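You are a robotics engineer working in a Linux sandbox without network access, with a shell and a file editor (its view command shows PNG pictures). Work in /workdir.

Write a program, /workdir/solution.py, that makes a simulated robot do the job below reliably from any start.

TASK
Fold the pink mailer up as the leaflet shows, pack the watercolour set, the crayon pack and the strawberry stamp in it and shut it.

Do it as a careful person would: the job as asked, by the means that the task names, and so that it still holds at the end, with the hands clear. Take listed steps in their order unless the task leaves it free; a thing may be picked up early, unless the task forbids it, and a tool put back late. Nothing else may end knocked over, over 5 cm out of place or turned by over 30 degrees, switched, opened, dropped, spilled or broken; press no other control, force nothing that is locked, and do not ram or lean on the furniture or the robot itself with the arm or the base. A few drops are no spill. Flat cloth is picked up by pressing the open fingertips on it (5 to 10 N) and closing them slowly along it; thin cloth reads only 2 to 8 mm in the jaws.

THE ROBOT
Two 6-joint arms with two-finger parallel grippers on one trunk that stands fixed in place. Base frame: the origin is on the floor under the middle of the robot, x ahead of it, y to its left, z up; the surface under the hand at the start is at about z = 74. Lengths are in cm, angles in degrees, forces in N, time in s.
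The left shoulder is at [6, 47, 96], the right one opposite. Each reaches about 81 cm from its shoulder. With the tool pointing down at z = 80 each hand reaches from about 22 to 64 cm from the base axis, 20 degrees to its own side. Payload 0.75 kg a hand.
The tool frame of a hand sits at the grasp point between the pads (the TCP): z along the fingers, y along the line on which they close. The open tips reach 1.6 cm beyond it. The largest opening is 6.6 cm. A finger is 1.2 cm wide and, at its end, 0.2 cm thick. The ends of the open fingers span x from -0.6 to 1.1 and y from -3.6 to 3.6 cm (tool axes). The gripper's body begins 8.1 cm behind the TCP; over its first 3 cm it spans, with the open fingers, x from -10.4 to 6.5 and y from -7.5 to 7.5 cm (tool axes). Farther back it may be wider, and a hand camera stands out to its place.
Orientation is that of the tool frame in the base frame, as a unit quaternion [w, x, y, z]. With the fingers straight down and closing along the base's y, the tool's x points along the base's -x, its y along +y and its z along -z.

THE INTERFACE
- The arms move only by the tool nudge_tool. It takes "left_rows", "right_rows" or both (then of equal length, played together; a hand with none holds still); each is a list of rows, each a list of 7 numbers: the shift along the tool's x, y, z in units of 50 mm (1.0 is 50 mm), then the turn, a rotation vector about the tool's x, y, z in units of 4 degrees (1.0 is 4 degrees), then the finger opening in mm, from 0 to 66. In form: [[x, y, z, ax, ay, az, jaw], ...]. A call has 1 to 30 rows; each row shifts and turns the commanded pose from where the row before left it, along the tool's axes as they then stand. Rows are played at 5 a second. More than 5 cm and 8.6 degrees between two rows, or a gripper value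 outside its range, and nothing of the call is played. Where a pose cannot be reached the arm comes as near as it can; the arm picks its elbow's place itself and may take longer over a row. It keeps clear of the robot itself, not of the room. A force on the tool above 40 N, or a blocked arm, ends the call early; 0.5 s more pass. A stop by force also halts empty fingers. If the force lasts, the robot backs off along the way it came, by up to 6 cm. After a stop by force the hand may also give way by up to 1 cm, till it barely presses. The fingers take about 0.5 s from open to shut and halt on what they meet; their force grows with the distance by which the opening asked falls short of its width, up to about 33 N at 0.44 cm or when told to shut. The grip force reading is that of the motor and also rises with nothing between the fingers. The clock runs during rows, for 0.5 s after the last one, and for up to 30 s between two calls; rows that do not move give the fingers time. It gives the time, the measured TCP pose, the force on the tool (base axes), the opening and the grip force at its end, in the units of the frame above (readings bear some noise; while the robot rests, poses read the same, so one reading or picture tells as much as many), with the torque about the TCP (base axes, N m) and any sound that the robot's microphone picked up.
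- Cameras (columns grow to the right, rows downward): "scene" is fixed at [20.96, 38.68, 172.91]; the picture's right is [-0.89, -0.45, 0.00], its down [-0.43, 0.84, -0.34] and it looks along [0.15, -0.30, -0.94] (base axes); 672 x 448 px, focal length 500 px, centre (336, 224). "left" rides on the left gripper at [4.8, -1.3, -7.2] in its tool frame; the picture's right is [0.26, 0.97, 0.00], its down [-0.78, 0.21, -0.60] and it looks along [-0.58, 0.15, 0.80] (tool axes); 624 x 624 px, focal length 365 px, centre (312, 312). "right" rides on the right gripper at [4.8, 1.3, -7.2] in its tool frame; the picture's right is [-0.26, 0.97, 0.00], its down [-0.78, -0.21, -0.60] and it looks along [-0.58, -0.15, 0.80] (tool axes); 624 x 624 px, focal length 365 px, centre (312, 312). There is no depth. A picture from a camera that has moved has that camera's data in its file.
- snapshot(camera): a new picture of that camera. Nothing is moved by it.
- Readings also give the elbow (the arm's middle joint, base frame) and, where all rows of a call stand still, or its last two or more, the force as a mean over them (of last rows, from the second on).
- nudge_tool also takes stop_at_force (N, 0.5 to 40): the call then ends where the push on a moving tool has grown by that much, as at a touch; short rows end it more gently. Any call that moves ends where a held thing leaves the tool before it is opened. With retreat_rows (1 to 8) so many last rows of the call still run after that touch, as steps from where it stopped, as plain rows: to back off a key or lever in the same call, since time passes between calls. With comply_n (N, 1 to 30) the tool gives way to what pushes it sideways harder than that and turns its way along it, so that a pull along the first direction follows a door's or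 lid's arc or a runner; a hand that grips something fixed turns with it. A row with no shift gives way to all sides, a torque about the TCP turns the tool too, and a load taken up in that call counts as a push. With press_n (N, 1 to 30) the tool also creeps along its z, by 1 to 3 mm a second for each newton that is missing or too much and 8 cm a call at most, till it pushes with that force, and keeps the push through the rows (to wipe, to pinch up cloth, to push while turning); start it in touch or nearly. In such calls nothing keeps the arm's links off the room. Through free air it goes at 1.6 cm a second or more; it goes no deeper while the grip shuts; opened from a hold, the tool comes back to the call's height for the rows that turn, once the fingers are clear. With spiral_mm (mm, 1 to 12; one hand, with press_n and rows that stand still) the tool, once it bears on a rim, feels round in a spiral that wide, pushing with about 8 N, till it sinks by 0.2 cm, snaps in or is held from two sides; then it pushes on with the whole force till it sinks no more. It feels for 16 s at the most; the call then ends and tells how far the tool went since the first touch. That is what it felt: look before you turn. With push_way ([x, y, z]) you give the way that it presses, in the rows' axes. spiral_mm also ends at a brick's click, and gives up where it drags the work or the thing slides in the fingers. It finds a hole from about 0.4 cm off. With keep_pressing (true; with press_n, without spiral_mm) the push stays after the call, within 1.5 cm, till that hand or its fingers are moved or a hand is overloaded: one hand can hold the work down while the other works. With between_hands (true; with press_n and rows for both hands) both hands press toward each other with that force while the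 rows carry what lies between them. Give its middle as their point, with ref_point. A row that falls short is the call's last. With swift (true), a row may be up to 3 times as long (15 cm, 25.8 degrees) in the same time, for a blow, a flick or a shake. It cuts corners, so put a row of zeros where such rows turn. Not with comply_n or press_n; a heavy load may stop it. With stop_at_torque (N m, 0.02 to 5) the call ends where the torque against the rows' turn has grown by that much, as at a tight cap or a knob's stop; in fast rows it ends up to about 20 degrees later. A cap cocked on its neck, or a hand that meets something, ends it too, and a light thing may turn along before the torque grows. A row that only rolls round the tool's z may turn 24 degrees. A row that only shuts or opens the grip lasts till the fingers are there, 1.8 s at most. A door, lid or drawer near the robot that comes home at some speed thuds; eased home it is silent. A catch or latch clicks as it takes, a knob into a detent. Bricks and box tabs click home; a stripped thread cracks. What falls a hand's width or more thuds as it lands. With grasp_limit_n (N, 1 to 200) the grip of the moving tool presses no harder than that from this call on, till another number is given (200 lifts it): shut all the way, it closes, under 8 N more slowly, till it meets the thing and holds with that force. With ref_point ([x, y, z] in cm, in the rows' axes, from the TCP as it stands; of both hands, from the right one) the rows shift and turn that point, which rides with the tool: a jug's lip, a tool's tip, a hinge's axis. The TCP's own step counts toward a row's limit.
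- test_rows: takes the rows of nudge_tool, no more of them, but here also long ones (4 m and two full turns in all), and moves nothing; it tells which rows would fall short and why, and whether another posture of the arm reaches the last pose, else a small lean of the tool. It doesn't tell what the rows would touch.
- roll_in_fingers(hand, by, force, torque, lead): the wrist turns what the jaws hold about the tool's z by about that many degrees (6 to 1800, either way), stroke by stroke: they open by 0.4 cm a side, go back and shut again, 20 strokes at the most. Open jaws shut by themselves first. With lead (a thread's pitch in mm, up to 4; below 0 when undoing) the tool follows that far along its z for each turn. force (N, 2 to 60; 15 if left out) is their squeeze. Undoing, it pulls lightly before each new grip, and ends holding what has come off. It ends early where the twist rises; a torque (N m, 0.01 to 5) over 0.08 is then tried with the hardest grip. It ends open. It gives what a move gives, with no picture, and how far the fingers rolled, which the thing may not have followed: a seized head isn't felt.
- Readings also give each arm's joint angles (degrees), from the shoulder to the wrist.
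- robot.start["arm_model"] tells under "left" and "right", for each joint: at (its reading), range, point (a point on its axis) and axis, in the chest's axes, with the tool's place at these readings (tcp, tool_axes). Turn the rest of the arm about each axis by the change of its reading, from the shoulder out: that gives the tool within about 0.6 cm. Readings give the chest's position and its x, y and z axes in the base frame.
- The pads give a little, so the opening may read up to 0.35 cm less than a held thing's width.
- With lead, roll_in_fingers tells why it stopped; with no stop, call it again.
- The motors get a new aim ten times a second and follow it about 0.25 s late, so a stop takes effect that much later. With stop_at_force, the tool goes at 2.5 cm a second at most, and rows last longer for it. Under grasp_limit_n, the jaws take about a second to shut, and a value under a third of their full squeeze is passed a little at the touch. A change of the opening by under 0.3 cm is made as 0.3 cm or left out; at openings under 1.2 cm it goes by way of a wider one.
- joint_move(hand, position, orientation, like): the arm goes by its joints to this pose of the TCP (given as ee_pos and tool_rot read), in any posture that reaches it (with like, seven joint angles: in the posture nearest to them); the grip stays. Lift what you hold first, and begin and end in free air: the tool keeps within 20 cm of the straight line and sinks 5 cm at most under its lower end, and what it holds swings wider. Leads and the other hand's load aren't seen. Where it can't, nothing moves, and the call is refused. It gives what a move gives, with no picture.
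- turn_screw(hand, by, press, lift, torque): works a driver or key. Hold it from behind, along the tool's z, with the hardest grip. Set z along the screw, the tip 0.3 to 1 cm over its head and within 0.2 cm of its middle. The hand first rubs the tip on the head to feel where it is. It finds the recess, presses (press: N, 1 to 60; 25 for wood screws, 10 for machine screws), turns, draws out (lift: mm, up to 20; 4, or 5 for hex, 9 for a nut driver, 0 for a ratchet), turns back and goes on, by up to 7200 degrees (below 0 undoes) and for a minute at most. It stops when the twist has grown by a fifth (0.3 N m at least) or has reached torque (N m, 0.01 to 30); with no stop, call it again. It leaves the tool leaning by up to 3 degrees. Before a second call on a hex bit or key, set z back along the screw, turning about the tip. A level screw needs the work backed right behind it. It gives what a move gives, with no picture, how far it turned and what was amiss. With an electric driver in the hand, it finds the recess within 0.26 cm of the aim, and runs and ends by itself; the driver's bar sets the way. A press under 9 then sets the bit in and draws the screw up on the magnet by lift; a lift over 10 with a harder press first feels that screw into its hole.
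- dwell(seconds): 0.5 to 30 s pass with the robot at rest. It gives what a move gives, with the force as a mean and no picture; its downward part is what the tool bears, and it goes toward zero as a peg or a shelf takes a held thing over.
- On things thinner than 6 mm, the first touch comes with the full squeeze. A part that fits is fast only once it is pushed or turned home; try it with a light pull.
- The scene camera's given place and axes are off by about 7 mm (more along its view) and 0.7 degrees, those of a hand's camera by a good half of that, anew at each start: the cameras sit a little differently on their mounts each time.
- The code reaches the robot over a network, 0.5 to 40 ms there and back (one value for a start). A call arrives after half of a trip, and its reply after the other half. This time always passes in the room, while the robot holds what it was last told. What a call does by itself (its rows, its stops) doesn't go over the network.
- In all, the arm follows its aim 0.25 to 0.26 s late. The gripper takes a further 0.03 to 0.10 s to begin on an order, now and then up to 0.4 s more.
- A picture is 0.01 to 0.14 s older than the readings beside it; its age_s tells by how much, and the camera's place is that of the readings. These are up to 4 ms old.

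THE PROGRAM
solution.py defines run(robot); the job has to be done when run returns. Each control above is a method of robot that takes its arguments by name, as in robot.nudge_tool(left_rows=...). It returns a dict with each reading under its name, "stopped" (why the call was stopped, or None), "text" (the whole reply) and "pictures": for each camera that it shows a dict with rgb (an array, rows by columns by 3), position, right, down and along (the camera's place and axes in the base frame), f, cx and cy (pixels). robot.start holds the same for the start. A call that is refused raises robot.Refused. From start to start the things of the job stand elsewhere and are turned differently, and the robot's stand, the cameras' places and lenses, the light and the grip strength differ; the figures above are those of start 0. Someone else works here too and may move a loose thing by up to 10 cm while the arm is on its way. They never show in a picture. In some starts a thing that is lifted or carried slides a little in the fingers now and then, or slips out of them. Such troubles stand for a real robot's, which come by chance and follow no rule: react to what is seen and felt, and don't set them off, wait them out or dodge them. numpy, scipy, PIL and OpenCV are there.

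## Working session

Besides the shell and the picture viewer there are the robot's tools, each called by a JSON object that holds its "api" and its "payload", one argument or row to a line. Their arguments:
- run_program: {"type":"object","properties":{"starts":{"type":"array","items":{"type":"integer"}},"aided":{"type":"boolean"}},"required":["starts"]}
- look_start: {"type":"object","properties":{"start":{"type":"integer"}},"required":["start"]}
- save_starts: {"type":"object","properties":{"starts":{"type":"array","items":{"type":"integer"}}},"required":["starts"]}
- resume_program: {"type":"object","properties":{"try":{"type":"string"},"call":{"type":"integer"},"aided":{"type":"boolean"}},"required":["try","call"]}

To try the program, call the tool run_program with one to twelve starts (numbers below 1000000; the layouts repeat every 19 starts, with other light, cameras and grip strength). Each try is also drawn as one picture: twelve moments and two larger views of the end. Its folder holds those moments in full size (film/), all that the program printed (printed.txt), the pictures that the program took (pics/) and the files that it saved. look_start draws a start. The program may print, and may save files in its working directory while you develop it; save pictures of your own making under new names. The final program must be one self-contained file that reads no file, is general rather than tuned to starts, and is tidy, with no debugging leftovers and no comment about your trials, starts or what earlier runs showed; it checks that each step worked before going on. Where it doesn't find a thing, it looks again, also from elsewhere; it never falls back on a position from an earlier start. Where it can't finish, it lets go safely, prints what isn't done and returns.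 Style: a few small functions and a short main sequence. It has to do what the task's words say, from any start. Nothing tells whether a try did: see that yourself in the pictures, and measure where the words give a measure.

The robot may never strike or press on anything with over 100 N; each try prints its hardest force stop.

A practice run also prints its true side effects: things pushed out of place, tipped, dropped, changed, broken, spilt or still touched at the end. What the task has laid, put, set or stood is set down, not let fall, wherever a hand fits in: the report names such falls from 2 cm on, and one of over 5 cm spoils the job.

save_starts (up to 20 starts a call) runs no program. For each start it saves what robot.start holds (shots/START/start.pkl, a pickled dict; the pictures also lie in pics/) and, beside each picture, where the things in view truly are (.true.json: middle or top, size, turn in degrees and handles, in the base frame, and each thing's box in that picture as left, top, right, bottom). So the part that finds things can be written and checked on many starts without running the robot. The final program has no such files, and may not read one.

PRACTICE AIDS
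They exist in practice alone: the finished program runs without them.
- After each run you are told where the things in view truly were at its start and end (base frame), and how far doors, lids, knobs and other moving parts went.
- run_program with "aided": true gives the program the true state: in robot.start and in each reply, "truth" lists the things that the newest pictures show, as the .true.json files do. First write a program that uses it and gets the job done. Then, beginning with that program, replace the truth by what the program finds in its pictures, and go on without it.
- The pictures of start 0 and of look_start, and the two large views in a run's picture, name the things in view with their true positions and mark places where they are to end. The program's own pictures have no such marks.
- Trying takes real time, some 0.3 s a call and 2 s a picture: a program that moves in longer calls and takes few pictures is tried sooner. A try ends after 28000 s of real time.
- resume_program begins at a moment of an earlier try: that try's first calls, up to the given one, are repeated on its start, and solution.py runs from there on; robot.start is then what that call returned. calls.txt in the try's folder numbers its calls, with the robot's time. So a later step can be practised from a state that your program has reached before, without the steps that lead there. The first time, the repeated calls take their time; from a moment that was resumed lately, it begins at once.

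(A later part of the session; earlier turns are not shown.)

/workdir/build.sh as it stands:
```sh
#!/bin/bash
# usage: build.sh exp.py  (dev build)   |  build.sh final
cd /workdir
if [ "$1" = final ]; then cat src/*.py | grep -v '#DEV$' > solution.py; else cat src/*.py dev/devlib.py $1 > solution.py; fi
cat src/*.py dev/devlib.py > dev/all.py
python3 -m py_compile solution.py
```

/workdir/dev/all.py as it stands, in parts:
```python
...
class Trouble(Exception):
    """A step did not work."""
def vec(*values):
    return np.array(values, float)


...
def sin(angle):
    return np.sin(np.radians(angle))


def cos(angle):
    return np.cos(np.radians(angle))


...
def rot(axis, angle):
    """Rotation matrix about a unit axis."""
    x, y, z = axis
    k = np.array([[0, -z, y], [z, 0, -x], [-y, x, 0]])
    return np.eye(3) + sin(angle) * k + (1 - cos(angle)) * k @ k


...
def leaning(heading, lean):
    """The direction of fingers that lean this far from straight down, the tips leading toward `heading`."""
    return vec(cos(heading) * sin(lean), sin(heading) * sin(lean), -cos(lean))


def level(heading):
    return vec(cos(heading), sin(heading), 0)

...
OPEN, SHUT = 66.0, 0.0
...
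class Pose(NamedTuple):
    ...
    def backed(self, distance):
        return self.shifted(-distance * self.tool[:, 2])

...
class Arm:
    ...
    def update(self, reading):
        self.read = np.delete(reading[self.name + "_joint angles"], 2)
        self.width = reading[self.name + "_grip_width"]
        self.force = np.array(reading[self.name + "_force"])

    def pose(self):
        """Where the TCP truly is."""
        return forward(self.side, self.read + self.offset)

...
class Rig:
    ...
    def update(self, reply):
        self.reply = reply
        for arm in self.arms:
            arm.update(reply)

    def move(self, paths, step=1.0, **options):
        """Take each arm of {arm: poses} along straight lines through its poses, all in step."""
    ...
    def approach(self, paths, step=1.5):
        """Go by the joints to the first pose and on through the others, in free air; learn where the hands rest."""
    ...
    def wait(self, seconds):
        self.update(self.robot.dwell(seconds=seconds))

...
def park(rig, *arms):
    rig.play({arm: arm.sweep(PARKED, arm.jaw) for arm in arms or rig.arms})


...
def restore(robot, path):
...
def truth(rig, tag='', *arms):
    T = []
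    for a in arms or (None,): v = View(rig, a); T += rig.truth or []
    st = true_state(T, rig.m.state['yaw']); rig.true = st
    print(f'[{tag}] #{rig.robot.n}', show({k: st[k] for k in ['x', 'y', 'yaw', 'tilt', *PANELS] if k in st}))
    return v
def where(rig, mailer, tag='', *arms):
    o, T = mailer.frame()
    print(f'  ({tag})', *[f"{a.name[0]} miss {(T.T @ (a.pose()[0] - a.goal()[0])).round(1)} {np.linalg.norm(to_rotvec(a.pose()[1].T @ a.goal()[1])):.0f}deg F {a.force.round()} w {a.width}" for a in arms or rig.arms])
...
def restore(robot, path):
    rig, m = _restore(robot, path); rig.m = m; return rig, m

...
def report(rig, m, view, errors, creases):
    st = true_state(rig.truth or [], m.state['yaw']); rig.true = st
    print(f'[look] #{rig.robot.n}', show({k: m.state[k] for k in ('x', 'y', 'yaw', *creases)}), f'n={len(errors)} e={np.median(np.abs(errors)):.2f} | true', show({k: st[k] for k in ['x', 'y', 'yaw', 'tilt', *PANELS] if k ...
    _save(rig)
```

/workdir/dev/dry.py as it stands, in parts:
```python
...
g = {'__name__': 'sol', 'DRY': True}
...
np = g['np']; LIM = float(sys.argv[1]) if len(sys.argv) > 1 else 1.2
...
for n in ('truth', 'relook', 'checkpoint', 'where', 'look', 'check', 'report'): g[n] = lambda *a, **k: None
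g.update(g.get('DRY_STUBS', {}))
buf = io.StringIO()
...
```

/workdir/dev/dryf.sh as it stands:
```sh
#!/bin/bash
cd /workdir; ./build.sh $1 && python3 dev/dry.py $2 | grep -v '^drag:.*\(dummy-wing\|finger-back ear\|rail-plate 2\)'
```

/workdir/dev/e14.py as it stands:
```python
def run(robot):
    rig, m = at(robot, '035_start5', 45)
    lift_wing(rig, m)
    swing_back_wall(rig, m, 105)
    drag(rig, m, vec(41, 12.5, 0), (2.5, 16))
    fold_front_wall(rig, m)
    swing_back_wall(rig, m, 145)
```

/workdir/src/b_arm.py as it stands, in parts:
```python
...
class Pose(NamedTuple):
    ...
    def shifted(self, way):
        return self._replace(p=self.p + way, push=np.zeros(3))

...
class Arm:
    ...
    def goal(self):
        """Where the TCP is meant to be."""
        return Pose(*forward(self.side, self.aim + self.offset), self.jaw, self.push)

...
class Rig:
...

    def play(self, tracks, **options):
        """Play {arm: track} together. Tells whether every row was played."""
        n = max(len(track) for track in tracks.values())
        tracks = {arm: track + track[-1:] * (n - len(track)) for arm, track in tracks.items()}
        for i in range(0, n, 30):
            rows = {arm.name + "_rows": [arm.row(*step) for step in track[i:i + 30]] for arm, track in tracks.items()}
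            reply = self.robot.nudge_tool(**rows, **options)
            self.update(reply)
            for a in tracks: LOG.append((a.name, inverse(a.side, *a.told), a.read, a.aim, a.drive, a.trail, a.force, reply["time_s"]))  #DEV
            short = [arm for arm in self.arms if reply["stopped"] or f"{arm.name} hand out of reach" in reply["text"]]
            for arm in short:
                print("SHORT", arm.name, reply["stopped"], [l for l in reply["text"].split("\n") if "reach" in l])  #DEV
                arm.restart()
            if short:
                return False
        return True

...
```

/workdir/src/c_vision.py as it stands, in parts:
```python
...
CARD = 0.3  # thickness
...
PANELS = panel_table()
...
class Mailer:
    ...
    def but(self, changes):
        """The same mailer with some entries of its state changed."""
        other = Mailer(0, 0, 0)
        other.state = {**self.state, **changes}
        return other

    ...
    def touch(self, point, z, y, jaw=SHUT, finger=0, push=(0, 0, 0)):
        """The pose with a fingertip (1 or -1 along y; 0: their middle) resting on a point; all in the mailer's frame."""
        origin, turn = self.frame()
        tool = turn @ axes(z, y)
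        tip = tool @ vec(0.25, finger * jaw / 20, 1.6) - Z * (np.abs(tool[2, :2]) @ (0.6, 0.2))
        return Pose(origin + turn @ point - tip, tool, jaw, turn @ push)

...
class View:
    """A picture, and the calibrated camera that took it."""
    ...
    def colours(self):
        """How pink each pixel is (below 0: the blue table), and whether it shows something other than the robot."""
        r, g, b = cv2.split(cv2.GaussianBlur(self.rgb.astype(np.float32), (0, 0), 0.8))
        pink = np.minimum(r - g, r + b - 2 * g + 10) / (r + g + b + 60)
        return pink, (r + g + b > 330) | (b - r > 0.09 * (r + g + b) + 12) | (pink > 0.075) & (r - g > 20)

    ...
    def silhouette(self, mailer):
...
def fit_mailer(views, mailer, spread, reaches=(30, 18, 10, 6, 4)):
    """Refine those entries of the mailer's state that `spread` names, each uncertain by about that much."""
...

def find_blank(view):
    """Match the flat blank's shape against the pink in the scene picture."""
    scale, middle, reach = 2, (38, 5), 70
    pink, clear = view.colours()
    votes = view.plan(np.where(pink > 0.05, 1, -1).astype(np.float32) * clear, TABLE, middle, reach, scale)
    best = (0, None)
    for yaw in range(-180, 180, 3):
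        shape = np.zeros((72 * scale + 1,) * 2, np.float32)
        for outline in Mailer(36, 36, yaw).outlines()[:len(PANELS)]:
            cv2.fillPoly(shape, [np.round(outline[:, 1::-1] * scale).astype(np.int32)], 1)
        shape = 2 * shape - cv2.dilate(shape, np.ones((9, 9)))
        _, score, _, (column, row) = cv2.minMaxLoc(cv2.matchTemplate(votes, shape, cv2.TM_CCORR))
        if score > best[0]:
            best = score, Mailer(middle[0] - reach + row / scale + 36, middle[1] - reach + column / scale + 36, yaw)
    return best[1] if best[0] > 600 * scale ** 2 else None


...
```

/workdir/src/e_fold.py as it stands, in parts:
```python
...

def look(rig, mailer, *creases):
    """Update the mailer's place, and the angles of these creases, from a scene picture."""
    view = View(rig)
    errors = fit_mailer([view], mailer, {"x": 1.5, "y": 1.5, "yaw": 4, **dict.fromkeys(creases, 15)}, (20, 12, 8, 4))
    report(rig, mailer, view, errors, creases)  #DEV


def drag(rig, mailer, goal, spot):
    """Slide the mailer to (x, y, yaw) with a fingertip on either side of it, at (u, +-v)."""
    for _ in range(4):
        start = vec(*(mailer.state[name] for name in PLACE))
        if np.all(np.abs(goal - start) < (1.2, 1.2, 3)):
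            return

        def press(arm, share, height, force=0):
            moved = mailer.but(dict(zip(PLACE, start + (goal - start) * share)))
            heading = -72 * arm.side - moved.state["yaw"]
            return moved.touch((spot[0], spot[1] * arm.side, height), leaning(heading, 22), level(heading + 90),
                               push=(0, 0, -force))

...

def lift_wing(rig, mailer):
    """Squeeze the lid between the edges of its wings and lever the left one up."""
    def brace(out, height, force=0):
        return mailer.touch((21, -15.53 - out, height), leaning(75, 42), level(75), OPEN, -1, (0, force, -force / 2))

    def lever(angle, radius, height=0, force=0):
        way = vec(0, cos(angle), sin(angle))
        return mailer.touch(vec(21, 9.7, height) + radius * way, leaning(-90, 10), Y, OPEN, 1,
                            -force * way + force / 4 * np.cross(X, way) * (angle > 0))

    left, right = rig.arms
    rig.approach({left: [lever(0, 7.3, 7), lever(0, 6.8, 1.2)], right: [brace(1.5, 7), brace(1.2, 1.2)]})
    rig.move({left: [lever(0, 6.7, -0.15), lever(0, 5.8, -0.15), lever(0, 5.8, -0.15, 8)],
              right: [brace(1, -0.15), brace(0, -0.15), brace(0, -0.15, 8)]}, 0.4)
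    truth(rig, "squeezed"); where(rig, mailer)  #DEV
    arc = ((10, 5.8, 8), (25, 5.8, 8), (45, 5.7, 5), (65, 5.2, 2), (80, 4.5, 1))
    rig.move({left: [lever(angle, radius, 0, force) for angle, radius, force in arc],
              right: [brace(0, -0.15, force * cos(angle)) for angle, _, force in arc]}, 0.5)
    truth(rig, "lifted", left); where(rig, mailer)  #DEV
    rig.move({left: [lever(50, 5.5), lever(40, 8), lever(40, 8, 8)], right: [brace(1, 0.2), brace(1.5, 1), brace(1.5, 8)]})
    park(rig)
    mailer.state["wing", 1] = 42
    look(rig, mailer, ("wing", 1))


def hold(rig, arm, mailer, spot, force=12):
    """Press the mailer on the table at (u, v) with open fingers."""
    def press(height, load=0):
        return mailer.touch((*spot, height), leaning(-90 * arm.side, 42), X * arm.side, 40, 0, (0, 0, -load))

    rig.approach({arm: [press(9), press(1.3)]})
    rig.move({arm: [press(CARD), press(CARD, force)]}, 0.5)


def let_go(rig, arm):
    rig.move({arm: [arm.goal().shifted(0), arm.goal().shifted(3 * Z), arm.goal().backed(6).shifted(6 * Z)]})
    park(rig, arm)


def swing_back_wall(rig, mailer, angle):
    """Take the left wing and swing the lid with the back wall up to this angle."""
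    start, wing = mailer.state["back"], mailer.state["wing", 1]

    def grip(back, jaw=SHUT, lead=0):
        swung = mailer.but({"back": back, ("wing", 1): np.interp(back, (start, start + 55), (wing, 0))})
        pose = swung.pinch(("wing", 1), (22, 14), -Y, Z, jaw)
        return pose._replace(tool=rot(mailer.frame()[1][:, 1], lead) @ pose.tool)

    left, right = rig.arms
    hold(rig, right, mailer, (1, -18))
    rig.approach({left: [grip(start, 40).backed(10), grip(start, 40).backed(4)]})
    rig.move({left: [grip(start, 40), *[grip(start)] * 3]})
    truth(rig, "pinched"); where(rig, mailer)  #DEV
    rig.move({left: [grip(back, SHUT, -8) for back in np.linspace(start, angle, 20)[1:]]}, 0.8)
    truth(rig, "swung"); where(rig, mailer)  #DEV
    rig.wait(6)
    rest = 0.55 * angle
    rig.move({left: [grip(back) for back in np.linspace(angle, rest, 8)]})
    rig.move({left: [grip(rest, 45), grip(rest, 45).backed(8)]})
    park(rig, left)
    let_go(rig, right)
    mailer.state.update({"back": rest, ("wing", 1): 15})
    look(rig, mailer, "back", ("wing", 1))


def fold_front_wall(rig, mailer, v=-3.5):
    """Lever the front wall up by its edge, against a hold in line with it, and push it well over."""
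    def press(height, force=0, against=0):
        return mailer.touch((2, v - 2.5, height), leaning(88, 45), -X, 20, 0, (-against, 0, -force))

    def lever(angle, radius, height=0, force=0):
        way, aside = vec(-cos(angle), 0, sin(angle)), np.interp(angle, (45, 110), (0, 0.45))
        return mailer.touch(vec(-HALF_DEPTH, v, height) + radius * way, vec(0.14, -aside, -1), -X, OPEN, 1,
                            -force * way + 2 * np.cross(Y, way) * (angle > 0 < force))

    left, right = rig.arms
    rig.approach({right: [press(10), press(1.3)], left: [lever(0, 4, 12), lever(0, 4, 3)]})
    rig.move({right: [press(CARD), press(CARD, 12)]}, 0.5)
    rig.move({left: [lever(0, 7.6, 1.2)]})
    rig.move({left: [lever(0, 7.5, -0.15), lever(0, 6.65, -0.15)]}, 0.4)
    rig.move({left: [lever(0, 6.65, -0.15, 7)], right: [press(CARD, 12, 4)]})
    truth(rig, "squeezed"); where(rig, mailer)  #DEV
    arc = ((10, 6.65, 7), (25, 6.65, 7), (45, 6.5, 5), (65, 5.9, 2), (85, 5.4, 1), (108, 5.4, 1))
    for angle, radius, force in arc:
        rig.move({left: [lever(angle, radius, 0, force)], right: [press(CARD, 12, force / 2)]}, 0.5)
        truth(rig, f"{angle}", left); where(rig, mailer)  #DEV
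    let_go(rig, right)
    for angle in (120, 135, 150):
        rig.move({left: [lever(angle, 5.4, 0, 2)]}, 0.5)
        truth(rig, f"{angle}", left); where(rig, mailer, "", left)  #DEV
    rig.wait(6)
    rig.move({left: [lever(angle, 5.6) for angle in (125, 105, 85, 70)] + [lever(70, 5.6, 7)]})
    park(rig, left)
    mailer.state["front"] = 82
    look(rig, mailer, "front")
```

```bash
cd /workdir; python3 - <<'E'
s=open('src/c_vision.py').read()
s=s.replace('''def find_blank(view):''','''def scan(views, mailer, name, angles):
    """Set a crease to that one of the angles at which the mailer covers the most pink and the least else."""
    votes = [np.where(pink > 0.04, 1, -1) * clear for pink, clear in (view.colours() for view in views)]
    mailer.state[name] = max(angles, key=lambda angle: sum(
        (view.silhouette(mailer.but({name: angle})) * vote).sum() for view, vote in zip(views, votes)))


def find_blank(view):''')
open('src/c_vision.py','w').write(s)
s=open('src/e_fold.py').read()
a=s.index('def look('); b=s.index('def drag(')
s=s[:a]+'''def look(rig, mailer, *creases):
    """Update the mailer's place, and the angles of these creases, from a scene picture."""
    view = View(rig)
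    place = {"x": 1.5, "y": 1.5, "yaw": 4}
    fit_mailer([view], mailer, place, (20, 12, 8))
    for name in creases:
        scan([view], mailer, name, range(0, 100, 4))
    errors = fit_mailer([view], mailer, {**place, **dict.fromkeys(creases, 5)}, (8, 4))
    report(rig, mailer, view, errors, creases)  #DEV


'''+s[b:]
a=s.index('def lift_wing('); b=s.index('def hold(')
s=s[:a]+'''class Lever:
    """Poses in which the trailing finger of an open hand pries up a panel by its edge."""

    def __init__(self, mailer, name, edge, lean=10):
        _, hinge, axis, _ = PANELS[name]
        self.mailer, self.out = mailer, np.cross(Z, axis)
        self.radius = (vec(*edge, 0) - hinge) @ self.out
        self.hinge = vec(*edge, 0) - self.radius * self.out
        self.fingers = -cos(lean) * Z - sin(lean) * self.out

    def at(self, angle, below=0.0, squeeze=0.0, down=0.0, off=0.0):
        """With the edge at this angle, the fingertip lower than it and `off` farther out, squeezing along the panel."""
        way, normal = cos(angle) * self.out + sin(angle) * Z, cos(angle) * Z - sin(angle) * self.out
        point = self.hinge + self.radius * way + below * self.fingers + off * self.out
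        lift = 2 * normal if squeeze and not down else 0
        return self.mailer.touch(point, self.fingers, self.out, OPEN, 1, lift - squeeze * way - down * Z)

    def near(self, angle):
        """Poses in free air that lead to the edge."""
        below = min(self.radius * sin(angle), 1.5)
        return [self.at(angle, -9, off=1), self.at(angle, min(below, self.radius * sin(angle) - 1.2), off=1)]

    def stroke(self, start, end):
        """Poses that take up the edge and raise it. Off the table only the friction of a hard squeeze can do that."""
        below = min(self.radius * sin(start), 1.5)
        down, squeeze = (4, 9) if below < 0.6 else (0, 6)
        return [self.at(start, below, 0, down, 0.7), self.at(start, below, squeeze, down)] + [
            self.at(angle, below, np.interp(angle, (45, 80), (squeeze, 1))) for angle in np.linspace(start, end, 9)[1:]]

    def away(self, angle):
        return [self.at(0.8 * angle, 1), self.at(0.5 * angle, 1, off=1.5), self.at(0.5 * angle, -7, off=1.5)]


def lift_wing(rig, mailer):
    """Squeeze the lid between the edges of its wings and pry the left one up."""
    def brace(out, height, force=0):
        return mailer.touch((21, -15.53 - out, height), leaning(75, 42), level(75), OPEN, -1, (0, force, -4 * (height < 1)))

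    left, right = rig.arms
    for _ in range(5):
        start = max(mailer.state["wing", 1], 0)
        if start > 38:
            return
        end, lever = 40 if start < 8 else 85, Lever(mailer, ("wing", 1), (21, 15.53))
        rig.approach({left: lever.near(start), right: [brace(1.2, 8), brace(1.2, 1.2)]})
        stroke = lever.stroke(start, end)
        rig.move({left: stroke, right: [brace(0.7, 0)] + [brace(0, 0, np.hypot(*pose.push[:2])) for pose in stroke[1:]]}, 0.4)
        rig.wait(2)
        truth(rig, "lifted", left); where(rig, mailer)  #DEV
        rig.move({left: lever.away(end), right: [brace(0.5, 0), brace(1.2, 1.2), brace(1.2, 8)]})
        park(rig)
        look(rig, mailer, ("wing", 1))
    raise Trouble("the lid's wing doesn't come up")


'''+s[b:]
a=s.index('def fold_front_wall(')
s=s[:a]+'''def fold_front_wall(rig, mailer, v=-3.5):
    """Pry the front wall up by its edge, against a hold in line with it, and push it well over."""
    def press(height, force=0, against=0):
        return mailer.touch((2, v - 2.5, height), leaning(88, 45), -X, 20, 0, (-against, 0, -force))

    left, right = rig.arms
    for _ in range(5):
        start = max(mailer.state["front"], 0)
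        if start > 72:
            return
        end, lever = 40 if start < 8 else 100, Lever(mailer, "front", (-13.3, v), 8)
        rig.approach({left: [lever.at(start, -12, off=-3), lever.at(start, -4, off=-1), lever.near(start)[1]], right: [press(10), press(5), press(1.3)]})
        rig.move({right: [press(CARD), press(CARD, 12)]}, 0.5)
        stroke = lever.stroke(start, end)
        rig.move({left: stroke, right: [press(CARD, 12, pose.push[0] / 4) for pose in stroke]}, 0.4)
        truth(rig, "lifted", left); where(rig, mailer)  #DEV
        if end > 90:
            let_go(rig, right)
            rig.move({left: [lever.at(angle, 1.5, 1) for angle in (110, 120, 130, 140)]}, 0.5)
            rig.wait(6)
            truth(rig, "over", left); where(rig, mailer)  #DEV
            rig.move({left: [lever.at(angle, 1.5) for angle in (120, 100, 80, 65)] + [lever.at(65, -7)]})
        else:
            rig.wait(2)
            rig.move({left: lever.away(end)[:2] + [lever.at(20, -4), lever.at(20, -10, off=-3)]})
            let_go(rig, right)
        park(rig, left)
        look(rig, mailer, "front")
    raise Trouble("the front wall doesn't stay up")
'''
s=s.replace('''    rig.approach({left: [grip(start, 40).backed(10)''','''    rig.approach({left: [grip(start, 40).backed(10)''')
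open('src/e_fold.py','w').write(s)
s=open('dev/dry.py').read()
s=s.replace("g.update(g.get('DRY_STUBS', {}))","""def look(rig, m, *creases):
    for c in creases:
        if c in LOOK: m.state[c] = LOOK[c].pop(0) if LOOK[c] else m.state[c]
LOOK = g.get('DRY_LOOK', {}); g['look'] = look
g.update(g.get('DRY_STUBS', {}))""")
open('dev/dry.py','w').write(s)
E
cat >> dev/e14.py <<'E'
DRY_LOOK = {('wing', 1): [20, 48], 'front': [20, 82]}
E
dev/dryf.sh dev/e14.py
```

```text
dry ok; least margin (10, 'drag:669', 'left', 5, array([  26.,   17.,  139.,   62.,   18., -108.]))
swing_back_wall:765/hold:746 r rail-plate 2.6
swing_back_wall:765/hold:747 r rail-plate 2.6
swing_back_wall:767 l finger-wing L 0.3
swing_back_wall:776/let_go:751 r rail-plate 2.5
fold_front_wall:792 l cam-other hand 2.1; rail-plate 1.1; rail-other hand 2.1
fold_front_wall:793 r rail-back ear R 1.1
fold_front_wall:795 l rail-plate 1.2; rail-other hand 0.6; cam-other hand 0.3; finger-other hand 0.4
fold_front_wall:795 r rail-back ear R 1.1; dummy-other hand 0.4
fold_front_wall:805 l rail-other hand 2.3; rail-plate 1.4
fold_front_wall:806/let_go:751 r rail-back ear R 1.1
fold_front_wall:792 r dummy-other hand 2.1
fold_front_wall:798/let_go:751 r rail-back ear R 1.1; dummy-other hand 0.3; rail-other hand 1.8; finger-other hand 2.6
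swing_back_wall:769 l finger-wing L 0.4
swing_back_wall:773 l dummy-table 1.1
```

```bash
cd /workdir; python3 - <<'E'
s=open('src/e_fold.py').read()
s=s.replace("def __init__(self, mailer, name, edge, lean=10):","def __init__(self, mailer, name, edge, lean=10, aside=0):")
s=s.replace("self.fingers = -cos(lean) * Z - sin(lean) * self.out","self.fingers = rot(self.out, aside) @ (-cos(lean) * Z - sin(lean) * self.out)")
s=s.replace('''end, lever = 40 if start < 8 else 100, Lever(mailer, "front", (-13.3, v), 8)''','''end, aside = (40, 0) if start < 8 else (100, 25)
        lever = Lever(mailer, "front", (-13.3, v), 8, aside)''')
open('src/e_fold.py','w').write(s)
E
dev/dryf.sh dev/e14.py | grep front
```

```text
dry ok; least margin (5, 'fold_front_wall:793', 'left', 5, array([ 53.,  27., 118.,  38.,  13., 106.]))
fold_front_wall:793 l cam-other hand 2.1; rail-plate 1.1
fold_front_wall:794 r rail-back ear R 1.1
fold_front_wall:796 l rail-plate 1.2; rail-other hand 2.2; cam-other hand 1.1
fold_front_wall:796 r rail-back ear R 1.1; dummy-other hand 1.1
fold_front_wall:806 l rail-other hand 2.3; rail-plate 1.4
fold_front_wall:807/let_go:751 r rail-back ear R 1.1
fold_front_wall:799/let_go:751 r rail-back ear R 1.1; dummy-other hand 0.6
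```

```bash
cd /workdir; sed -i 's/else (100, 25)/else (100, 21)/; s/(2, v - 2.5, height)/(2, v - 3, height)/' src/e_fold.py; dev/dryf.sh dev/e14.py | grep 'front\|dry'
```

```text
dry ok; least margin (9, 'fold_front_wall:793', 'left', 5, array([ 55.,  28., 115.,  18.,  17., 127.]))
fold_front_wall:793 l cam-other hand 2.4; rail-plate 1.1
fold_front_wall:794 r rail-back ear R 1.2
fold_front_wall:796 l rail-plate 1.2; rail-other hand 2.6; cam-other hand 1.1
fold_front_wall:796 r rail-back ear R 1.2; dummy-other hand 0.9
fold_front_wall:806 l rail-other hand 2.7; rail-plate 1.4
fold_front_wall:807/let_go:751 r rail-back ear R 1.2
fold_front_wall:799/let_go:751 r rail-back ear R 1.2; dummy-other hand 0.5
```

{"api": "resume_program", "payload": {
  "try": "035_start5",
  "call": 45,
  "aided": true
}}

```text
start 5: the program crashed; ended at 214 s after 40 calls; force stops 0; side effects: none; picture: runs/038_start5/film.png
truly, at the start (base frame, cm): pink mailer middle [31.0, 2.2, 74.1], turned -102.0 degrees; watercolour set middle [52.5, -29.1, 75.7], turned -86.0 degrees; pink mailer inside top [31.4, 2.2, 74.3], turned -102.0 degrees; crayon pack middle [43.7, -30.0, 75.7], turned -81.0 degrees; strawberry stamp middle [61.2, -28.2, 75.8], turned -79.0 degrees; pink mailer back wall middle [40.9, 0.1, 74.1], turned to -0.0 degrees (shut 90.0, open 0.0); pink mailer left outer wall middle [34.1, 16.2, 74.1], turned to 0.0 degrees (shut 90.0, open 0.0); pink mailer left back ear middle [43.6, 13.3, 74.1], turned to 0.0 degrees (shut 90.0, open 0.0); pink mailer front wall middle [21.2, 4.4, 74.1], turned to 0.0 degrees (shut 90.0, open 0.0); pink mailer left wall top middle [34.8, 19.8, 74.1], turned to 0.0 degrees (shut 90.0, open 0.0); pink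 mailer lid middle [50.5, -2.0, 74.1], turned to 0.0 degrees (shut 90.0, open 0.0); pink mailer right outer wall middle [28.0, -11.7, 74.1], turned to 0.0 degrees (shut 90.0, open 0.0); pink mailer right back ear middle [37.9, -13.1, 74.1], turned to 0.0 degrees (shut 90.0, open 0.0); pink mailer left front ear middle [24.2, 17.5, 74.1], turned to -0.0 degrees (shut 90.0, open 0.0); pink mailer left lid wing middle [53.2, 10.0, 74.1], turned to 0.0 degrees (shut 90.0, open 0.0); pink mailer left inner wall middle [35.6, 23.4, 74.1], turned to 0.0 degrees (shut 90.0, open 0.0)
truly, at the end (base frame, cm): pink mailer middle [29.0, 12.1, 75.0], turned -97.0 degrees; watercolour set middle [52.5, -29.1, 75.7], turned -86.0 degrees; pink mailer inside top [29.4, 12.1, 75.2], turned -97.0 degrees; crayon pack middle [43.7, -30.0, 75.7], turned -81.0 degrees; strawberry stamp middle [61.2, -28.2, 75.8], turned -79.0 degrees; prize board middle [52.5, -29.1, 74.4], turned -84.0 degrees; pink mailer left back ear middle [40.5, 24.3, 74.6], turned to 1.1 degrees (shut 90.0, open 0.0); pink mailer left inner wall middle [31.7, 33.6, 74.3], turned to 1.1 degrees (shut 90.0, open 0.0); pink mailer left lid wing middle [50.4, 21.8, 74.7], turned to 0.6 degrees (shut 90.0, open 0.0); pink mailer left wall top middle [31.2, 30.0, 74.3], turned to 1.1 degrees (shut 90.0, open 0.0); pink mailer left outer wall middle [30.8, 26.3, 74.4], turned to 1.5 degrees (shut 90.0, open 0.0); pink mailer lid middle [48.8, 9.7, 75.3], turned to -0.6 degrees (shut 90.0, open 0.0); pink mailer back wall middle [39.0, 10.9, 75.2], turned to 0.1 degrees (shut 90.0, open 0.0); pink mailer left front ear middle [20.8, 26.7, 74.2], turned to 2.1 degrees (shut 90.0, open 0.0); pink mailer tuck flap middle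 [58.3, 8.5, 75.4], turned to -0.0 degrees (shut 90.0, open 0.0)
truly, parts that move: pink mailer back wall turns from 90 (shut) to 0 (open) degrees: -0 at the start, -0.6 to 0.1 on the way, 0.1 at the end; pink mailer left outer wall turns from 90 (shut) to 0 (open) degrees: 0 at the start, 0 to 1.7 on the way, 1.5 at the end; pink mailer left back ear turns from 90 (shut) to 0 (open) degrees: 0 at the start, 0 to 1.2 on the way, 1.1 at the end; pink mailer front wall turns from 90 (shut) to 0 (open) degrees: 0 at the start, 0 to 0 on the way, 0 at the end; pink mailer left wall top turns from 90 (shut) to 0 (open) degrees: 0 at the start, 0 to 1.3 on the way, 1.1 at the end; pink mailer lid turns from 90 (shut) to 0 (open) degrees: 0 at the start, -2.8 to 0 on the way, -0.6 at the end; pink mailer right outer wall turns from 90 (shut) to 0 (open) degrees: 0 at the start, -0.1 to 0.4 on the way, -0.1 at the end; pink mailer right back ear turns from 90 (shut) to 0 (open) degrees: 0 at the start, 0 to 0.4 on the way, 0.4 at the end
[lifted] #50 x=29.4 y=11.0 yaw=-2 tilt=7 lid=-3 Lw=-6 Rw=-44
  () l miss [-0.2 -0.1 -0.5] 1deg F [ 0. 12. -6.] w 6.6 r miss [-0.1  0.2 -0.1] 1deg F [  0. -11.  10.] w 6.6
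[look] #53 x=29.6 y=11.3 yaw=-2 n=209 e=0.19 | true x=29.5 y=12.0 yaw=-2 tilt=3
[lifted] #58 x=29.3 y=10.6 yaw=-2 tilt=6 lid=-3 Rw=-47
  () l miss [-0.2  0.1 -0.9] 1deg F [ 3. 10. -8.] w 6.6 r miss [-0.3  0.5 -0.2] 1deg F [-12. -13.   9.] w 6.6
[look] #61 x=29.7 y=11.0 yaw=-1 n=206 e=0.30 | true x=29.5 y=11.6 yaw=-2 tilt=3
[lifted] #66 x=29.1 y=10.7 yaw=-3 tilt=4 lid=-3 Rw=-47
  () l miss [-0.1 -0.1 -0.4] 1deg F [-2. 12. -7.] w 6.6 r miss [-0.3  0.4 -0.2] 1deg F [ -8. -13.   7.] w 6.6
[look] #69 x=29.5 y=11.2 yaw=-3 n=208 e=0.92 | true x=29.4 y=11.9 yaw=-4 tilt=3
[lifted] #74 x=29.0 y=10.9 yaw=-5 tilt=5 lid=-3 Rw=-47
  () l miss [-0.  -0.1 -0.5] 1deg F [ 9.  6. -6.] w 6.6 r miss [-0.4  0.4 -0.2] 1deg F [ -8. -11.   8.] w 6.6
[look] #77 x=29.4 y=11.3 yaw=-5 n=207 e=0.90 | true x=29.2 y=11.9 yaw=-5 tilt=3
[lifted] #82 x=28.9 y=11.3 yaw=-7 tilt=4 lid=-3 Rw=-47
  () l miss [ 0.4  0.1 -0.3] 1deg F [ 0. 12. -7.] w 6.6 r miss [-0.3  0.5 -0.2] 1deg F [ -4. -10.   7.] w 6.6
[look] #85 x=29.2 y=11.5 yaw=-7 n=206 e=0.57 | true x=29.0 y=12.1 yaw=-7 tilt=3
Traceback (most recent call last):
  File "solution.py", line 929, in run
    lift_wing(rig, m)
    ~~~~~~~~~^^^^^^^^
  File "solution.py", line 738, in lift_wing
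    raise Trouble("the lid's wing doesn't come up")
<run_path>.Trouble: the lid's wing doesn't come up
```

```bash
cd /workdir; python3 - <<'E'
s=open('src/e_fold.py').read()
a=s.index('def lift_wing('); b=s.index('def swing_back_wall(')
s=s[:a]+'''def hold(rig, arm, mailer, spot, lean=45):
    """Press the mailer on the table at (u, v)."""
    def press(height, load=0):
        return mailer.touch((*spot, height), leaning(-90 * arm.side, lean), X * arm.side, 20, 0, (0, 0, -load))

    rig.approach({arm: [press(10), press(1.3)]})
    rig.move({arm: [press(CARD), press(CARD, 12)]}, 0.5)


def let_go(rig, arm):
    rig.move({arm: [arm.goal().shifted(0), arm.goal().shifted(3 * Z), arm.goal().backed(6).shifted(6 * Z)]})
    park(rig, arm)


def pry(rig, arm, lever, spot, start, end):
    """Raise a panel from one angle to another, while the other hand holds the mailer down in line with the push."""
    other = rig.other(arm)
    hold(rig, other, lever.mailer, spot)
    rig.approach({arm: lever.near(start)})
    stroke, held = lever.stroke(start, end), other.goal()
    rig.move({arm: stroke, other: [held._replace(push=held.push - pose.push * (0.25, 0.25, 0)) for pose in stroke]}, 0.4)
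    truth(rig, "lifted", arm); where(rig, lever.mailer)  #DEV


def raise_panel(rig, arm, mailer, name, edge, spot, enough):
    """Pry a panel up, again and again, till it stays at least so far up."""
    for _ in range(5):
        start = max(mailer.state[name], 0)
        if start >= enough:
            return
        end, lever = 40 if start < 8 else 85, Lever(mailer, name, edge)
        pry(rig, arm, lever, spot, start, end)
        rig.wait(2)
        rig.move({arm: lever.away(end)})
        park(rig, arm)
        let_go(rig, rig.other(arm))
        look(rig, mailer, name)
    raise Trouble(f"the {name} doesn't come up")


'''+s[b:]
a=s.index('def fold_front_wall(')
s=s[:a]+'''def fold_front_wall(rig, mailer):
    """Pry the front wall up and push it well over."""
    left, right = rig.arms
    edge, spot = (-13.3, -3.5), (2, -6.5)
    for _ in range(3):
        raise_panel(rig, left, mailer, "front", edge, spot, 8)
        if mailer.state["front"] > 72:
            return
        lever = Lever(mailer, "front", edge, 21)
        pry(rig, left, lever, spot, mailer.state["front"], 100)
        let_go(rig, right)
        rig.move({left: [lever.at(angle, 1.5, 1) for angle in (110, 120, 130, 140)]}, 0.5)
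        rig.wait(6)
        truth(rig, "over", left); where(rig, mailer)  #DEV
        rig.move({left: [lever.at(angle, 1.5) for angle in (120, 100, 80, 65)] + [lever.at(65, -7)]})
        park(rig, left)
        look(rig, mailer, "front")
    raise Trouble("the front wall doesn't stay up")
'''
s=s.replace("def __init__(self, mailer, name, edge, lean=10, aside=0):","def __init__(self, mailer, name, edge, aside=0):").replace("(-cos(lean) * Z - sin(lean) * self.out)","(-cos(8) * Z - sin(8) * self.out)")
s=s.replace("return [self.at(angle, -9, off=1), self.at(angle, min(below, self.radius * sin(angle) - 1.2), off=1)]","""return [self.at(angle, -12, off=-3), self.at(angle, -3, off=-0.5),
                self.at(angle, min(below, self.radius * sin(angle) - 1.2), off=1)]""")
s=s.replace("return [self.at(0.8 * angle, 1), self.at(0.5 * angle, 1, off=1.5), self.at(0.5 * angle, -7, off=1.5)]","""return [self.at(0.8 * angle, 1), self.at(0.5 * angle, 1, off=1), self.at(0.5 * angle, -3, off=0.5),
                self.at(0.5 * angle, -10, off=-3)]""")
s=s.replace("hold(rig, right, mailer, (1, -18))","hold(rig, right, mailer, (1.5, -18))")
s=s.replace("down, squeeze = (4, 9) if","down, squeeze = (4, 8) if")
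open('src/e_fold.py','w').write(s)
s=open('src/b_arm.py').read()
s=s.replace('''    def play(self''','''    def other(self, arm):
        return self.right if arm is self.left else self.left

    def play(self''')
open('src/b_arm.py','w').write(s)
E
cat > dev/e14.py <<'E'
def run(robot):
    rig, m = restore(robot, '/workdir/runs/017_start5/ck_ready.pkl')
    drag(rig, m, vec(28.5, 12.5, -8), (10, 13.5))
    raise_panel(rig, rig.left, m, ("wing", 1), (20.5, 15.53), (20.5, -5), 38)
    swing_back_wall(rig, m, 105)
    drag(rig, m, vec(41, 12.5, 0), (2.5, 16))
    fold_front_wall(rig, m)
    swing_back_wall(rig, m, 145)
DRY_LOOK = {('wing', 1): [20, 48], 'front': [20, 82]}
E
dev/dryf.sh dev/e14.py
```

```text
dry ok; least margin (8, 'pry:741/hold:730', 'right', 2, array([ 42.,  59.,  63.,  58.,  32., -79.]))
swing_back_wall:774/hold:729 r rail-plate 0.0; wrist-plate 2.6
swing_back_wall:774/hold:730 r rail-plate 0.0; wrist-plate 2.5
swing_back_wall:776 l finger-wing L 0.3
swing_back_wall:785/let_go:734 r rail-plate 0.0; wrist-plate 2.5; cam-plate 2.6
swing_back_wall:785/let_go:735 r rail-plate 2.3
drag:671 r rail-plate 0.1
drag:672 r rail-plate 0.1
pry:741/hold:730 r rail-back ear R 0.9
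raise_panel:755/pry:742 l rail-plate 1.1
raise_panel:755/pry:744 l rail-plate 1.2
raise_panel:755/pry:744 r rail-back ear R 0.9
fold_front_wall:795/raise_panel:757 l rail-plate 1.8
raise_panel:759/let_go:734 r rail-back ear R 0.9
fold_front_wall:799/pry:742 l rail-plate 1.8
fold_front_wall:799/pry:744 l rail-plate 2.0; cam-other hand 1.2
fold_front_wall:799/pry:744 r rail-back ear R 0.9; dummy-other hand 1.0
fold_front_wall:800/let_go:734 r rail-back ear R 0.9; dummy-other hand 0.7
swing_back_wall:778 l finger-wing L 0.4
swing_back_wall:782 l dummy-table 1.1
```

```bash
cd /workdir; sed -i 's/hold(rig, right, mailer, (1.5, -18))/hold(rig, right, mailer, (4.5, -19))/; s/heading = -72 \* arm.side/heading = -78 * arm.side/' src/e_fold.py; sed -i 's/(2.5, 16))/(4.5, 19))/; s/12.5, -8)/12.5, -6)/' dev/e14.py; dev/dryf.sh dev/e14.py | grep -v 'front\|pry'
```

```text
swing_back_wall:776 l finger-wing L 0.3
raise_panel:759/let_go:734 r rail-back ear R 0.9
swing_back_wall:778 l finger-wing L 0.4
swing_back_wall:782 l dummy-table 1.1
```

{"api": "resume_program", "payload": {
  "try": "017_start5",
  "call": 36,
  "aided": true
}}

```text
start 5: the program ran to its end; ended at 443 s after 121 calls; force stops 0; side effects: none; picture: runs/039_start5/film.png
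truly, at the start (base frame, cm): pink mailer middle [31.0, 2.2, 74.1], turned -102.0 degrees; watercolour set middle [52.5, -29.1, 75.7], turned -86.0 degrees; pink mailer inside top [31.4, 2.2, 74.3], turned -102.0 degrees; crayon pack middle [43.7, -30.0, 75.7], turned -81.0 degrees; strawberry stamp middle [61.2, -28.2, 75.8], turned -79.0 degrees; pink mailer back wall middle [40.9, 0.1, 74.1], turned to -0.0 degrees (shut 90.0, open 0.0); pink mailer left outer wall middle [34.1, 16.2, 74.1], turned to 0.0 degrees (shut 90.0, open 0.0); pink mailer left back ear middle [43.6, 13.3, 74.1], turned to 0.0 degrees (shut 90.0, open 0.0); pink mailer front wall middle [21.2, 4.4, 74.1], turned to 0.0 degrees (shut 90.0, open 0.0); pink mailer left wall top middle [34.8, 19.8, 74.1], turned to 0.0 degrees (shut 90.0, open 0.0); pink mailer lid middle [50.5, -2.0, 74.1], turned to 0.0 degrees (shut 90.0, open 0.0); pink mailer right outer wall middle [28.0, -11.7, 74.1], turned to 0.0 degrees (shut 90.0, open 0.0); pink mailer right back ear middle [37.9, -13.1, 74.1], turned to 0.0 degrees (shut 90.0, open 0.0); pink mailer left front ear middle [24.2, 17.5, 74.1], turned to -0.0 degrees (shut 90.0, open 0.0); pink mailer left lid wing middle [53.2, 10.0, 74.1], turned to 0.0 degrees (shut 90.0, open 0.0); pink mailer left inner wall middle [35.6, 23.4, 74.1], turned to 0.0 degrees (shut 90.0, open 0.0)
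truly, at the end (base frame, cm): pink mailer middle [49.6, 12.7, 74.2], turned -88.0 degrees; watercolour set middle [52.5, -29.1, 75.7], turned -86.0 degrees; pink mailer inside top [50.0, 12.7, 74.3], turned -88.0 degrees; crayon pack middle [43.7, -30.0, 75.7], turned -81.0 degrees; strawberry stamp middle [61.2, -28.2, 75.8], turned -79.0 degrees; pink mailer left inner wall middle [49.0, 34.4, 74.2], turned to 0.3 degrees (shut 90.0, open 0.0); pink mailer left lid wing middle [65.5, 25.3, 83.5], turned to 15.4 degrees (shut 90.0, open 0.0); prize board middle [52.5, -29.1, 74.4], turned -84.0 degrees; pink mailer left wall top middle [49.1, 30.7, 74.2], turned to -0.3 degrees (shut 90.0, open 0.0); pink mailer left front ear middle [40.6, 26.0, 76.7], turned to 0.0 degrees (shut 90.0, open 0.0); pink mailer left back ear middle [58.3, 26.4, 76.3], turned to 0.0 degrees (shut 90.0, open 0.0); pink mailer left outer wall middle [49.2, 27.0, 74.2], turned to 0.0 degrees (shut 90.0, open 0.0); pink mailer lid middle [66.2, 13.1, 82.9], turned to -0.8 degrees (shut 90.0, open 0.0); pink mailer front wall middle [40.8, 12.5, 76.8], turned to 51.6 degrees (shut 90.0, open 0.0); pink mailer tuck flap middle [73.4, 13.3, 89.2], turned to 0.1 degrees (shut 90.0, open 0.0); pink mailer back wall middle [58.8, 13.0, 76.4], turned to 41.7 degrees (shut 90.0, open 0.0)
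truly, parts that move: pink mailer back wall turns from 90 (shut) to 0 (open) degrees: -0 at the start, -0 to 47.7 on the way, 41.7 at the end; pink mailer left outer wall turns from 90 (shut) to 0 (open) degrees: 0 at the start, 0 to 0.1 on the way, 0 at the end; pink mailer left back ear turns from 90 (shut) to 0 (open) degrees: 0 at the start, 0 to 0 on the way, 0 at the end; pink mailer front wall turns from 90 (shut) to 0 (open) degrees: 0 at the start, 0 to 104.1 on the way, 51.6 at the end; pink mailer left wall top turns from 90 (shut) to 0 (open) degrees: 0 at the start, -0.5 to 0 on the way, -0.3 at the end; pink mailer lid turns from 90 (shut) to 0 (open) degrees: 0 at the start, -0.8 to 14.3 on the way, -0.8 at the end; pink mailer right outer wall turns from 90 (shut) to 0 (open) degrees: 0 at the start, -0.1 to 0.7 on the way, 0.1 at the end; pink mailer right back ear turns from 90 (shut) to 0 (open) degrees: 0 at the start, -0.1 to 0.1 on the way, 0.1 at the end
=-7 n=251 e=0.06 | true x=29.2 y=12.2 yaw=-7
[lifted] #52 x=29.3 y=12.3 yaw=-8 Lw=48
  () l miss [ 0.3 -0.7  0.6] 1deg F [ 0.  8. -3.] w 6.6 r miss [ 0.1 -0.1 -0.3] 0deg F [10.  6. 19.] w 2.01
[look] #58 x=29.1 y=11.9 yaw=-8 Lw=22 n=242 e=0.06 | true x=29.3 y=12.3 yaw=-8 Lw=21
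[lifted] #65 x=29.3 y=12.3 yaw=-8 Lw=89
  () l miss [ 0.1 -0.1  0. ] 0deg F [-14.  11.   2.] w 6.6 r miss [-0.2 -0.2 -0.3] 0deg F [ 1.  3. 23.] w 2.01
[look] #71 x=29.2 y=11.9 yaw=-8 Lw=48 n=243 e=0.06 | true x=29.4 y=12.3 yaw=-8 Lw=48
[pinched] #79 x=29.3 y=12.1 yaw=-8 Lw=49
  () l miss [ 0.4 -0.1  0.1] 1deg F [-9.  4.  4.] w 0.2 r miss [-0.1 -0.1 -0.2] 0deg F [ 4. 10. 21.] w 1.98
[swung] #82 x=29.3 y=12.1 yaw=-8 back=96 lid=14
  () l miss [0.3 0.1 0.2] 1deg F [ 8.  0. -8.] w 0.23 r miss [-0.1 -0.1 -0.1] 0deg F [ 3.  7. 20.] w 1.98
[look] #89 x=29.1 y=11.6 yaw=-8 back=49 Lw=13 n=172 e=0.07 | true x=29.2 y=12.0 yaw=-8 back=48 Lw=15
  (dragged) l miss [ 0.1  0.1 -0.1] 1deg F [-12.   4.  15.] w 0.0 r miss [ 0.   0.  -0.2] 1deg F [-12.  -6.  12.] w 0.0
[look] #98 x=40.7 y=12.6 yaw=-0 n=246 e=0.16 | true x=40.8 y=13.1 yaw=0 back=42 Lw=15
[lifted] #105 x=41.0 y=12.9 yaw=0 front=10 back=42
  () l miss [1.3 0.3 0.1] 1deg F [-3.  2. -7.] w 6.6 r miss [ 0.2 -0.2 -0.2] 0deg F [18. 14. 21.] w 1.98
[look] #111 x=40.8 y=12.3 yaw=-1 front=6 n=226 e=0.14 | true x=40.9 y=12.8 yaw=0 front=10 back=42 Lw=15
[lifted] #118 x=40.9 y=12.7 yaw=0 front=41 back=42
  () l miss [-0.1 -0.4 -0.1] 1deg F [-9. -1. -6.] w 6.6 r miss [ 0.  -0.2 -0.3] 1deg F [11. 11. 19.] w 1.98
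[look] #124 x=40.8 y=12.1 yaw=-1 front=18 n=225 e=0.15 | true x=40.9 y=12.6 yaw=-1 front=21 back=42 Lw=15
[lifted] #132 x=40.9 y=12.5 yaw=-1 front=104 back=42 Rfe=-5
  () l miss [-0.3 -0.  -0.2] 1deg F [-16.  10.   5.] w 6.6 r miss [ 0.  -0.2 -0.2] 1deg F [ 1.  4. 20.] w 1.98
[over] #137 x=49.7 y=12.7 yaw=1 front=52 back=42
  () l miss [-0.1  0.3 -0.5] 1deg F [-7.  4.  3.] w 6.6 r miss [ 0.1 -0.2  0.7] 1deg F [ 4. -0. -2.] w 2.01
[look] #140 x=38.8 y=12.9 yaw=1 front=96 n=32 e=0.14 | true x=49.7 y=12.7 yaw=1 front=52 back=42 Lw=15
[pinched] #147 x=49.6 y=12.7 yaw=1 front=52 back=42 Lw=15
  () l miss [ 0.1 -0.   0. ] 1deg F [-6.  2.  4.] w 0.0 r miss [-0.1 -0.1 -0.2] 1deg F [ 5.  4. 21.] w 2.08
[swung] #150 x=49.6 y=12.7 yaw=1 front=52 back=42
  () l miss [0.1 0.2 0.1] 0deg F [5. 0. 2.] w 0.0 r miss [-0.1 -0.1 -0.3] 1deg F [ 3.  5. 22.] w 2.08
[look] #157 x=37.4 y=11.9 yaw=2 back=32 n=21 e=0.67 | true x=49.6 y=12.7 yaw=2 front=52 back=42 Lw=15
```

```bash
cd /workdir; python3 - <<'E'
s=open('src/e_fold.py').read()
a=s.index('def fold_front_wall(')
s=s[:a]+'''def fold_front_wall(rig, mailer):
    """Pry the front wall up and push it well over."""
    left, right = rig.arms
    for _ in range(3):
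        raise_panel(rig, left, mailer, "front", (-13.3, -3.5), (2, -6.5), 12)
        if mailer.state["front"] > 72:
            return
        lever = Lever(mailer, "front", (-13.3, -2.3), 21)
        pry(rig, left, lever, (2.5, -9.5), mailer.state["front"], 145)
        rig.wait(6)
        truth(rig, "over", left); where(rig, mailer)  #DEV
        rig.move({left: [lever.at(angle, 1.5) for angle in (120, 100, 80, 65)] + [lever.at(65, -7)]})
        park(rig, left)
        let_go(rig, right)
        look(rig, mailer, "front")
    raise Trouble("the front wall doesn't stay up")
'''
s=s.replace("(4, 8) if below < 0.6 else (0, 6)","(4, 8) if below < 0.6 else (0, 5)").replace("np.linspace(start, end, 9)[1:]]","np.linspace(start, end, 13)[1:]]")
open('src/e_fold.py','w').write(s)
E
cat > dev/e14.py <<'E'
def run(robot):
    rig, m = at(robot, '039_start5', 124)
    fold_front_wall(rig, m)
    m.state['back'] = 42
    swing_back_wall(rig, m, 148)
DRY_LOOK = {'front': [82]}
E
dev/dryf.sh dev/e14.py
```

```text
dry ok; least margin (8, 'fold_front_wall:798/pry:742', 'left', 5, array([ 54.,  27., 118.,  22.,  16., 122.]))
fold_front_wall:798/pry:742 l rail-plate 1.5
fold_front_wall:798/pry:744 l rail-plate 1.7
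swing_back_wall:776 l finger-wing L 0.3
swing_back_wall:778 l finger-wing L 0.4; rail-table 0.5
swing_back_wall:782 l rail-table 0.6; dummy-table 0.8
```

{"api": "resume_program", "payload": {
  "try": "039_start5",
  "call": 124,
  "aided": true
}}

```text
start 5: the program ran to its end; ended at 445 s after 32 calls; force stops 0; side effects: none; picture: runs/040_start5/film.png
truly, at the start (base frame, cm): pink mailer middle [31.0, 2.2, 74.1], turned -102.0 degrees; watercolour set middle [52.5, -29.1, 75.7], turned -86.0 degrees; pink mailer inside top [31.4, 2.2, 74.3], turned -102.0 degrees; crayon pack middle [43.7, -30.0, 75.7], turned -81.0 degrees; strawberry stamp middle [61.2, -28.2, 75.8], turned -79.0 degrees; pink mailer back wall middle [40.9, 0.1, 74.1], turned to -0.0 degrees (shut 90.0, open 0.0); pink mailer left outer wall middle [34.1, 16.2, 74.1], turned to 0.0 degrees (shut 90.0, open 0.0); pink mailer left back ear middle [43.6, 13.3, 74.1], turned to 0.0 degrees (shut 90.0, open 0.0); pink mailer front wall middle [21.2, 4.4, 74.1], turned to 0.0 degrees (shut 90.0, open 0.0); pink mailer left wall top middle [34.8, 19.8, 74.1], turned to 0.0 degrees (shut 90.0, open 0.0); pink mailer lid middle [50.5, -2.0, 74.1], turned to 0.0 degrees (shut 90.0, open 0.0); pink mailer right outer wall middle [28.0, -11.7, 74.1], turned to 0.0 degrees (shut 90.0, open 0.0); pink mailer right back ear middle [37.9, -13.1, 74.1], turned to 0.0 degrees (shut 90.0, open 0.0); pink mailer left front ear middle [24.2, 17.5, 74.1], turned to -0.0 degrees (shut 90.0, open 0.0); pink mailer left lid wing middle [53.2, 10.0, 74.1], turned to 0.0 degrees (shut 90.0, open 0.0); pink mailer left inner wall middle [35.6, 23.4, 74.1], turned to 0.0 degrees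 (shut 90.0, open 0.0)
truly, at the end (base frame, cm): pink mailer middle [41.2, 12.3, 74.1], turned -93.0 degrees; watercolour set middle [52.5, -29.1, 75.7], turned -86.0 degrees; pink mailer inside top [41.6, 12.3, 74.3], turned -93.0 degrees; crayon pack middle [43.7, -30.0, 75.7], turned -81.0 degrees; strawberry stamp middle [61.2, -28.2, 75.8], turned -79.0 degrees; pink mailer left lid wing middle [50.4, 24.1, 87.4], turned to 13.9 degrees (shut 90.0, open 0.0); pink mailer tuck flap middle [51.9, 11.8, 96.6], turned to 0.1 degrees (shut 90.0, open 0.0); pink mailer left back ear middle [49.3, 25.4, 77.3], turned to -1.2 degrees (shut 90.0, open 0.0); pink mailer left inner wall middle [42.3, 34.0, 74.2], turned to 0.2 degrees (shut 90.0, open 0.0); prize board middle [52.5, -29.1, 74.4], turned -84.0 degrees; pink mailer left wall top middle [42.1, 30.3, 74.2], turned to 0.3 degrees (shut 90.0, open 0.0); pink mailer lid middle [50.4, 11.9, 87.2], turned to 3.8 degrees (shut 90.0, open 0.0); pink mailer left front ear middle [33.7, 25.8, 77.4], turned to -30.9 degrees (shut 90.0, open 0.0); pink mailer left outer wall middle [41.9, 26.6, 74.2], turned to 0.2 degrees (shut 90.0, open 0.0); pink mailer back wall middle [48.6, 12.0, 77.5], turned to 77.1 degrees (shut 90.0, open 0.0); pink mailer front wall middle [34.6, 12.7, 77.5], turned to 90.9 degrees (shut 90.0, open 0.0)
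truly, parts that move: pink mailer back wall turns from 90 (shut) to 0 (open) degrees: -0 at the start, -0 to 77.1 on the way, 77.1 at the end; pink mailer left outer wall turns from 90 (shut) to 0 (open) degrees: 0 at the start, -0.1 to 0.7 on the way, 0.2 at the end; pink mailer left back ear turns from 90 (shut) to 0 (open) degrees: 0 at the start, -4.8 to 0 on the way, -1.2 at the end; pink mailer front wall turns from 90 (shut) to 0 (open) degrees: 0 at the start, 0 to 155.6 on the way, 90.9 at the end; pink mailer left wall top turns from 90 (shut) to 0 (open) degrees: 0 at the start, -0.5 to 0.3 on the way, 0.3 at the end; pink mailer lid turns from 90 (shut) to 0 (open) degrees: 0 at the start, -0.6 to 14.3 on the way, 3.8 at the end; pink mailer right outer wall turns from 90 (shut) to 0 (open) degrees: 0 at the start, -1.6 to 0.7 on the way, 0.1 at the end; pink mailer right back ear turns from 90 (shut) to 0 (open) degrees: 0 at the start, -4.8 to 0.1 on the way, -1.2 at the end
[lifted] #132 x=41.5 y=12.4 yaw=-4 front=149 back=42 Lfe=-34 Rfe=-34
  () l miss [-0.9 -0.3  0.1] 1deg F [-21.  13.  18.] w 6.6 r miss [ 0.  -0.3 -0.3] 1deg F [-5. -1. 22.] w 1.95
[over] #134 x=41.5 y=12.4 yaw=-4 front=156 back=42 Lfe=-60 Rfe=-60
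  () l miss [-0.6 -0.3 -0.4] 1deg F [-12.   5.  10.] w 6.6 r miss [ 0.  -0.3 -0.2] 1deg F [ 6.  4. 22.] w 1.95
[look] #139 x=41.3 y=12.0 yaw=-4 front=77 n=346 e=0.10 | true x=41.6 y=12.4 yaw=-4 front=91 back=42 Lfe=-31 Lw=16
[pinched] #146 x=41.6 y=12.4 yaw=-4 front=91 back=42 Lw=14 Rfe=-31
  () l miss [ 0.1  0.  -0.1] 1deg F [-14.   1.   5.] w 0.2 r miss [-0.   0.  -0.3] 0deg F [ 7.  6. 21.] w 2.01
[swung] #149 x=41.3 y=12.4 yaw=-3 front=91 back=137 lid=17 Lfe=-31
  () l miss [0.2 0.  0.1] 1deg F [ 7. -2.  3.] w 0.23 r miss [-0.1 -0.  -0.2] 0deg F [ 4.  3. 24.] w 2.01
[look] #156 x=40.9 y=11.9 yaw=-3 back=80 Lw=15 n=298 e=0.07 | true x=41.2 y=12.3 yaw=-3 front=91 back=77 lid=4 Lfe=-31 Lw=14
```

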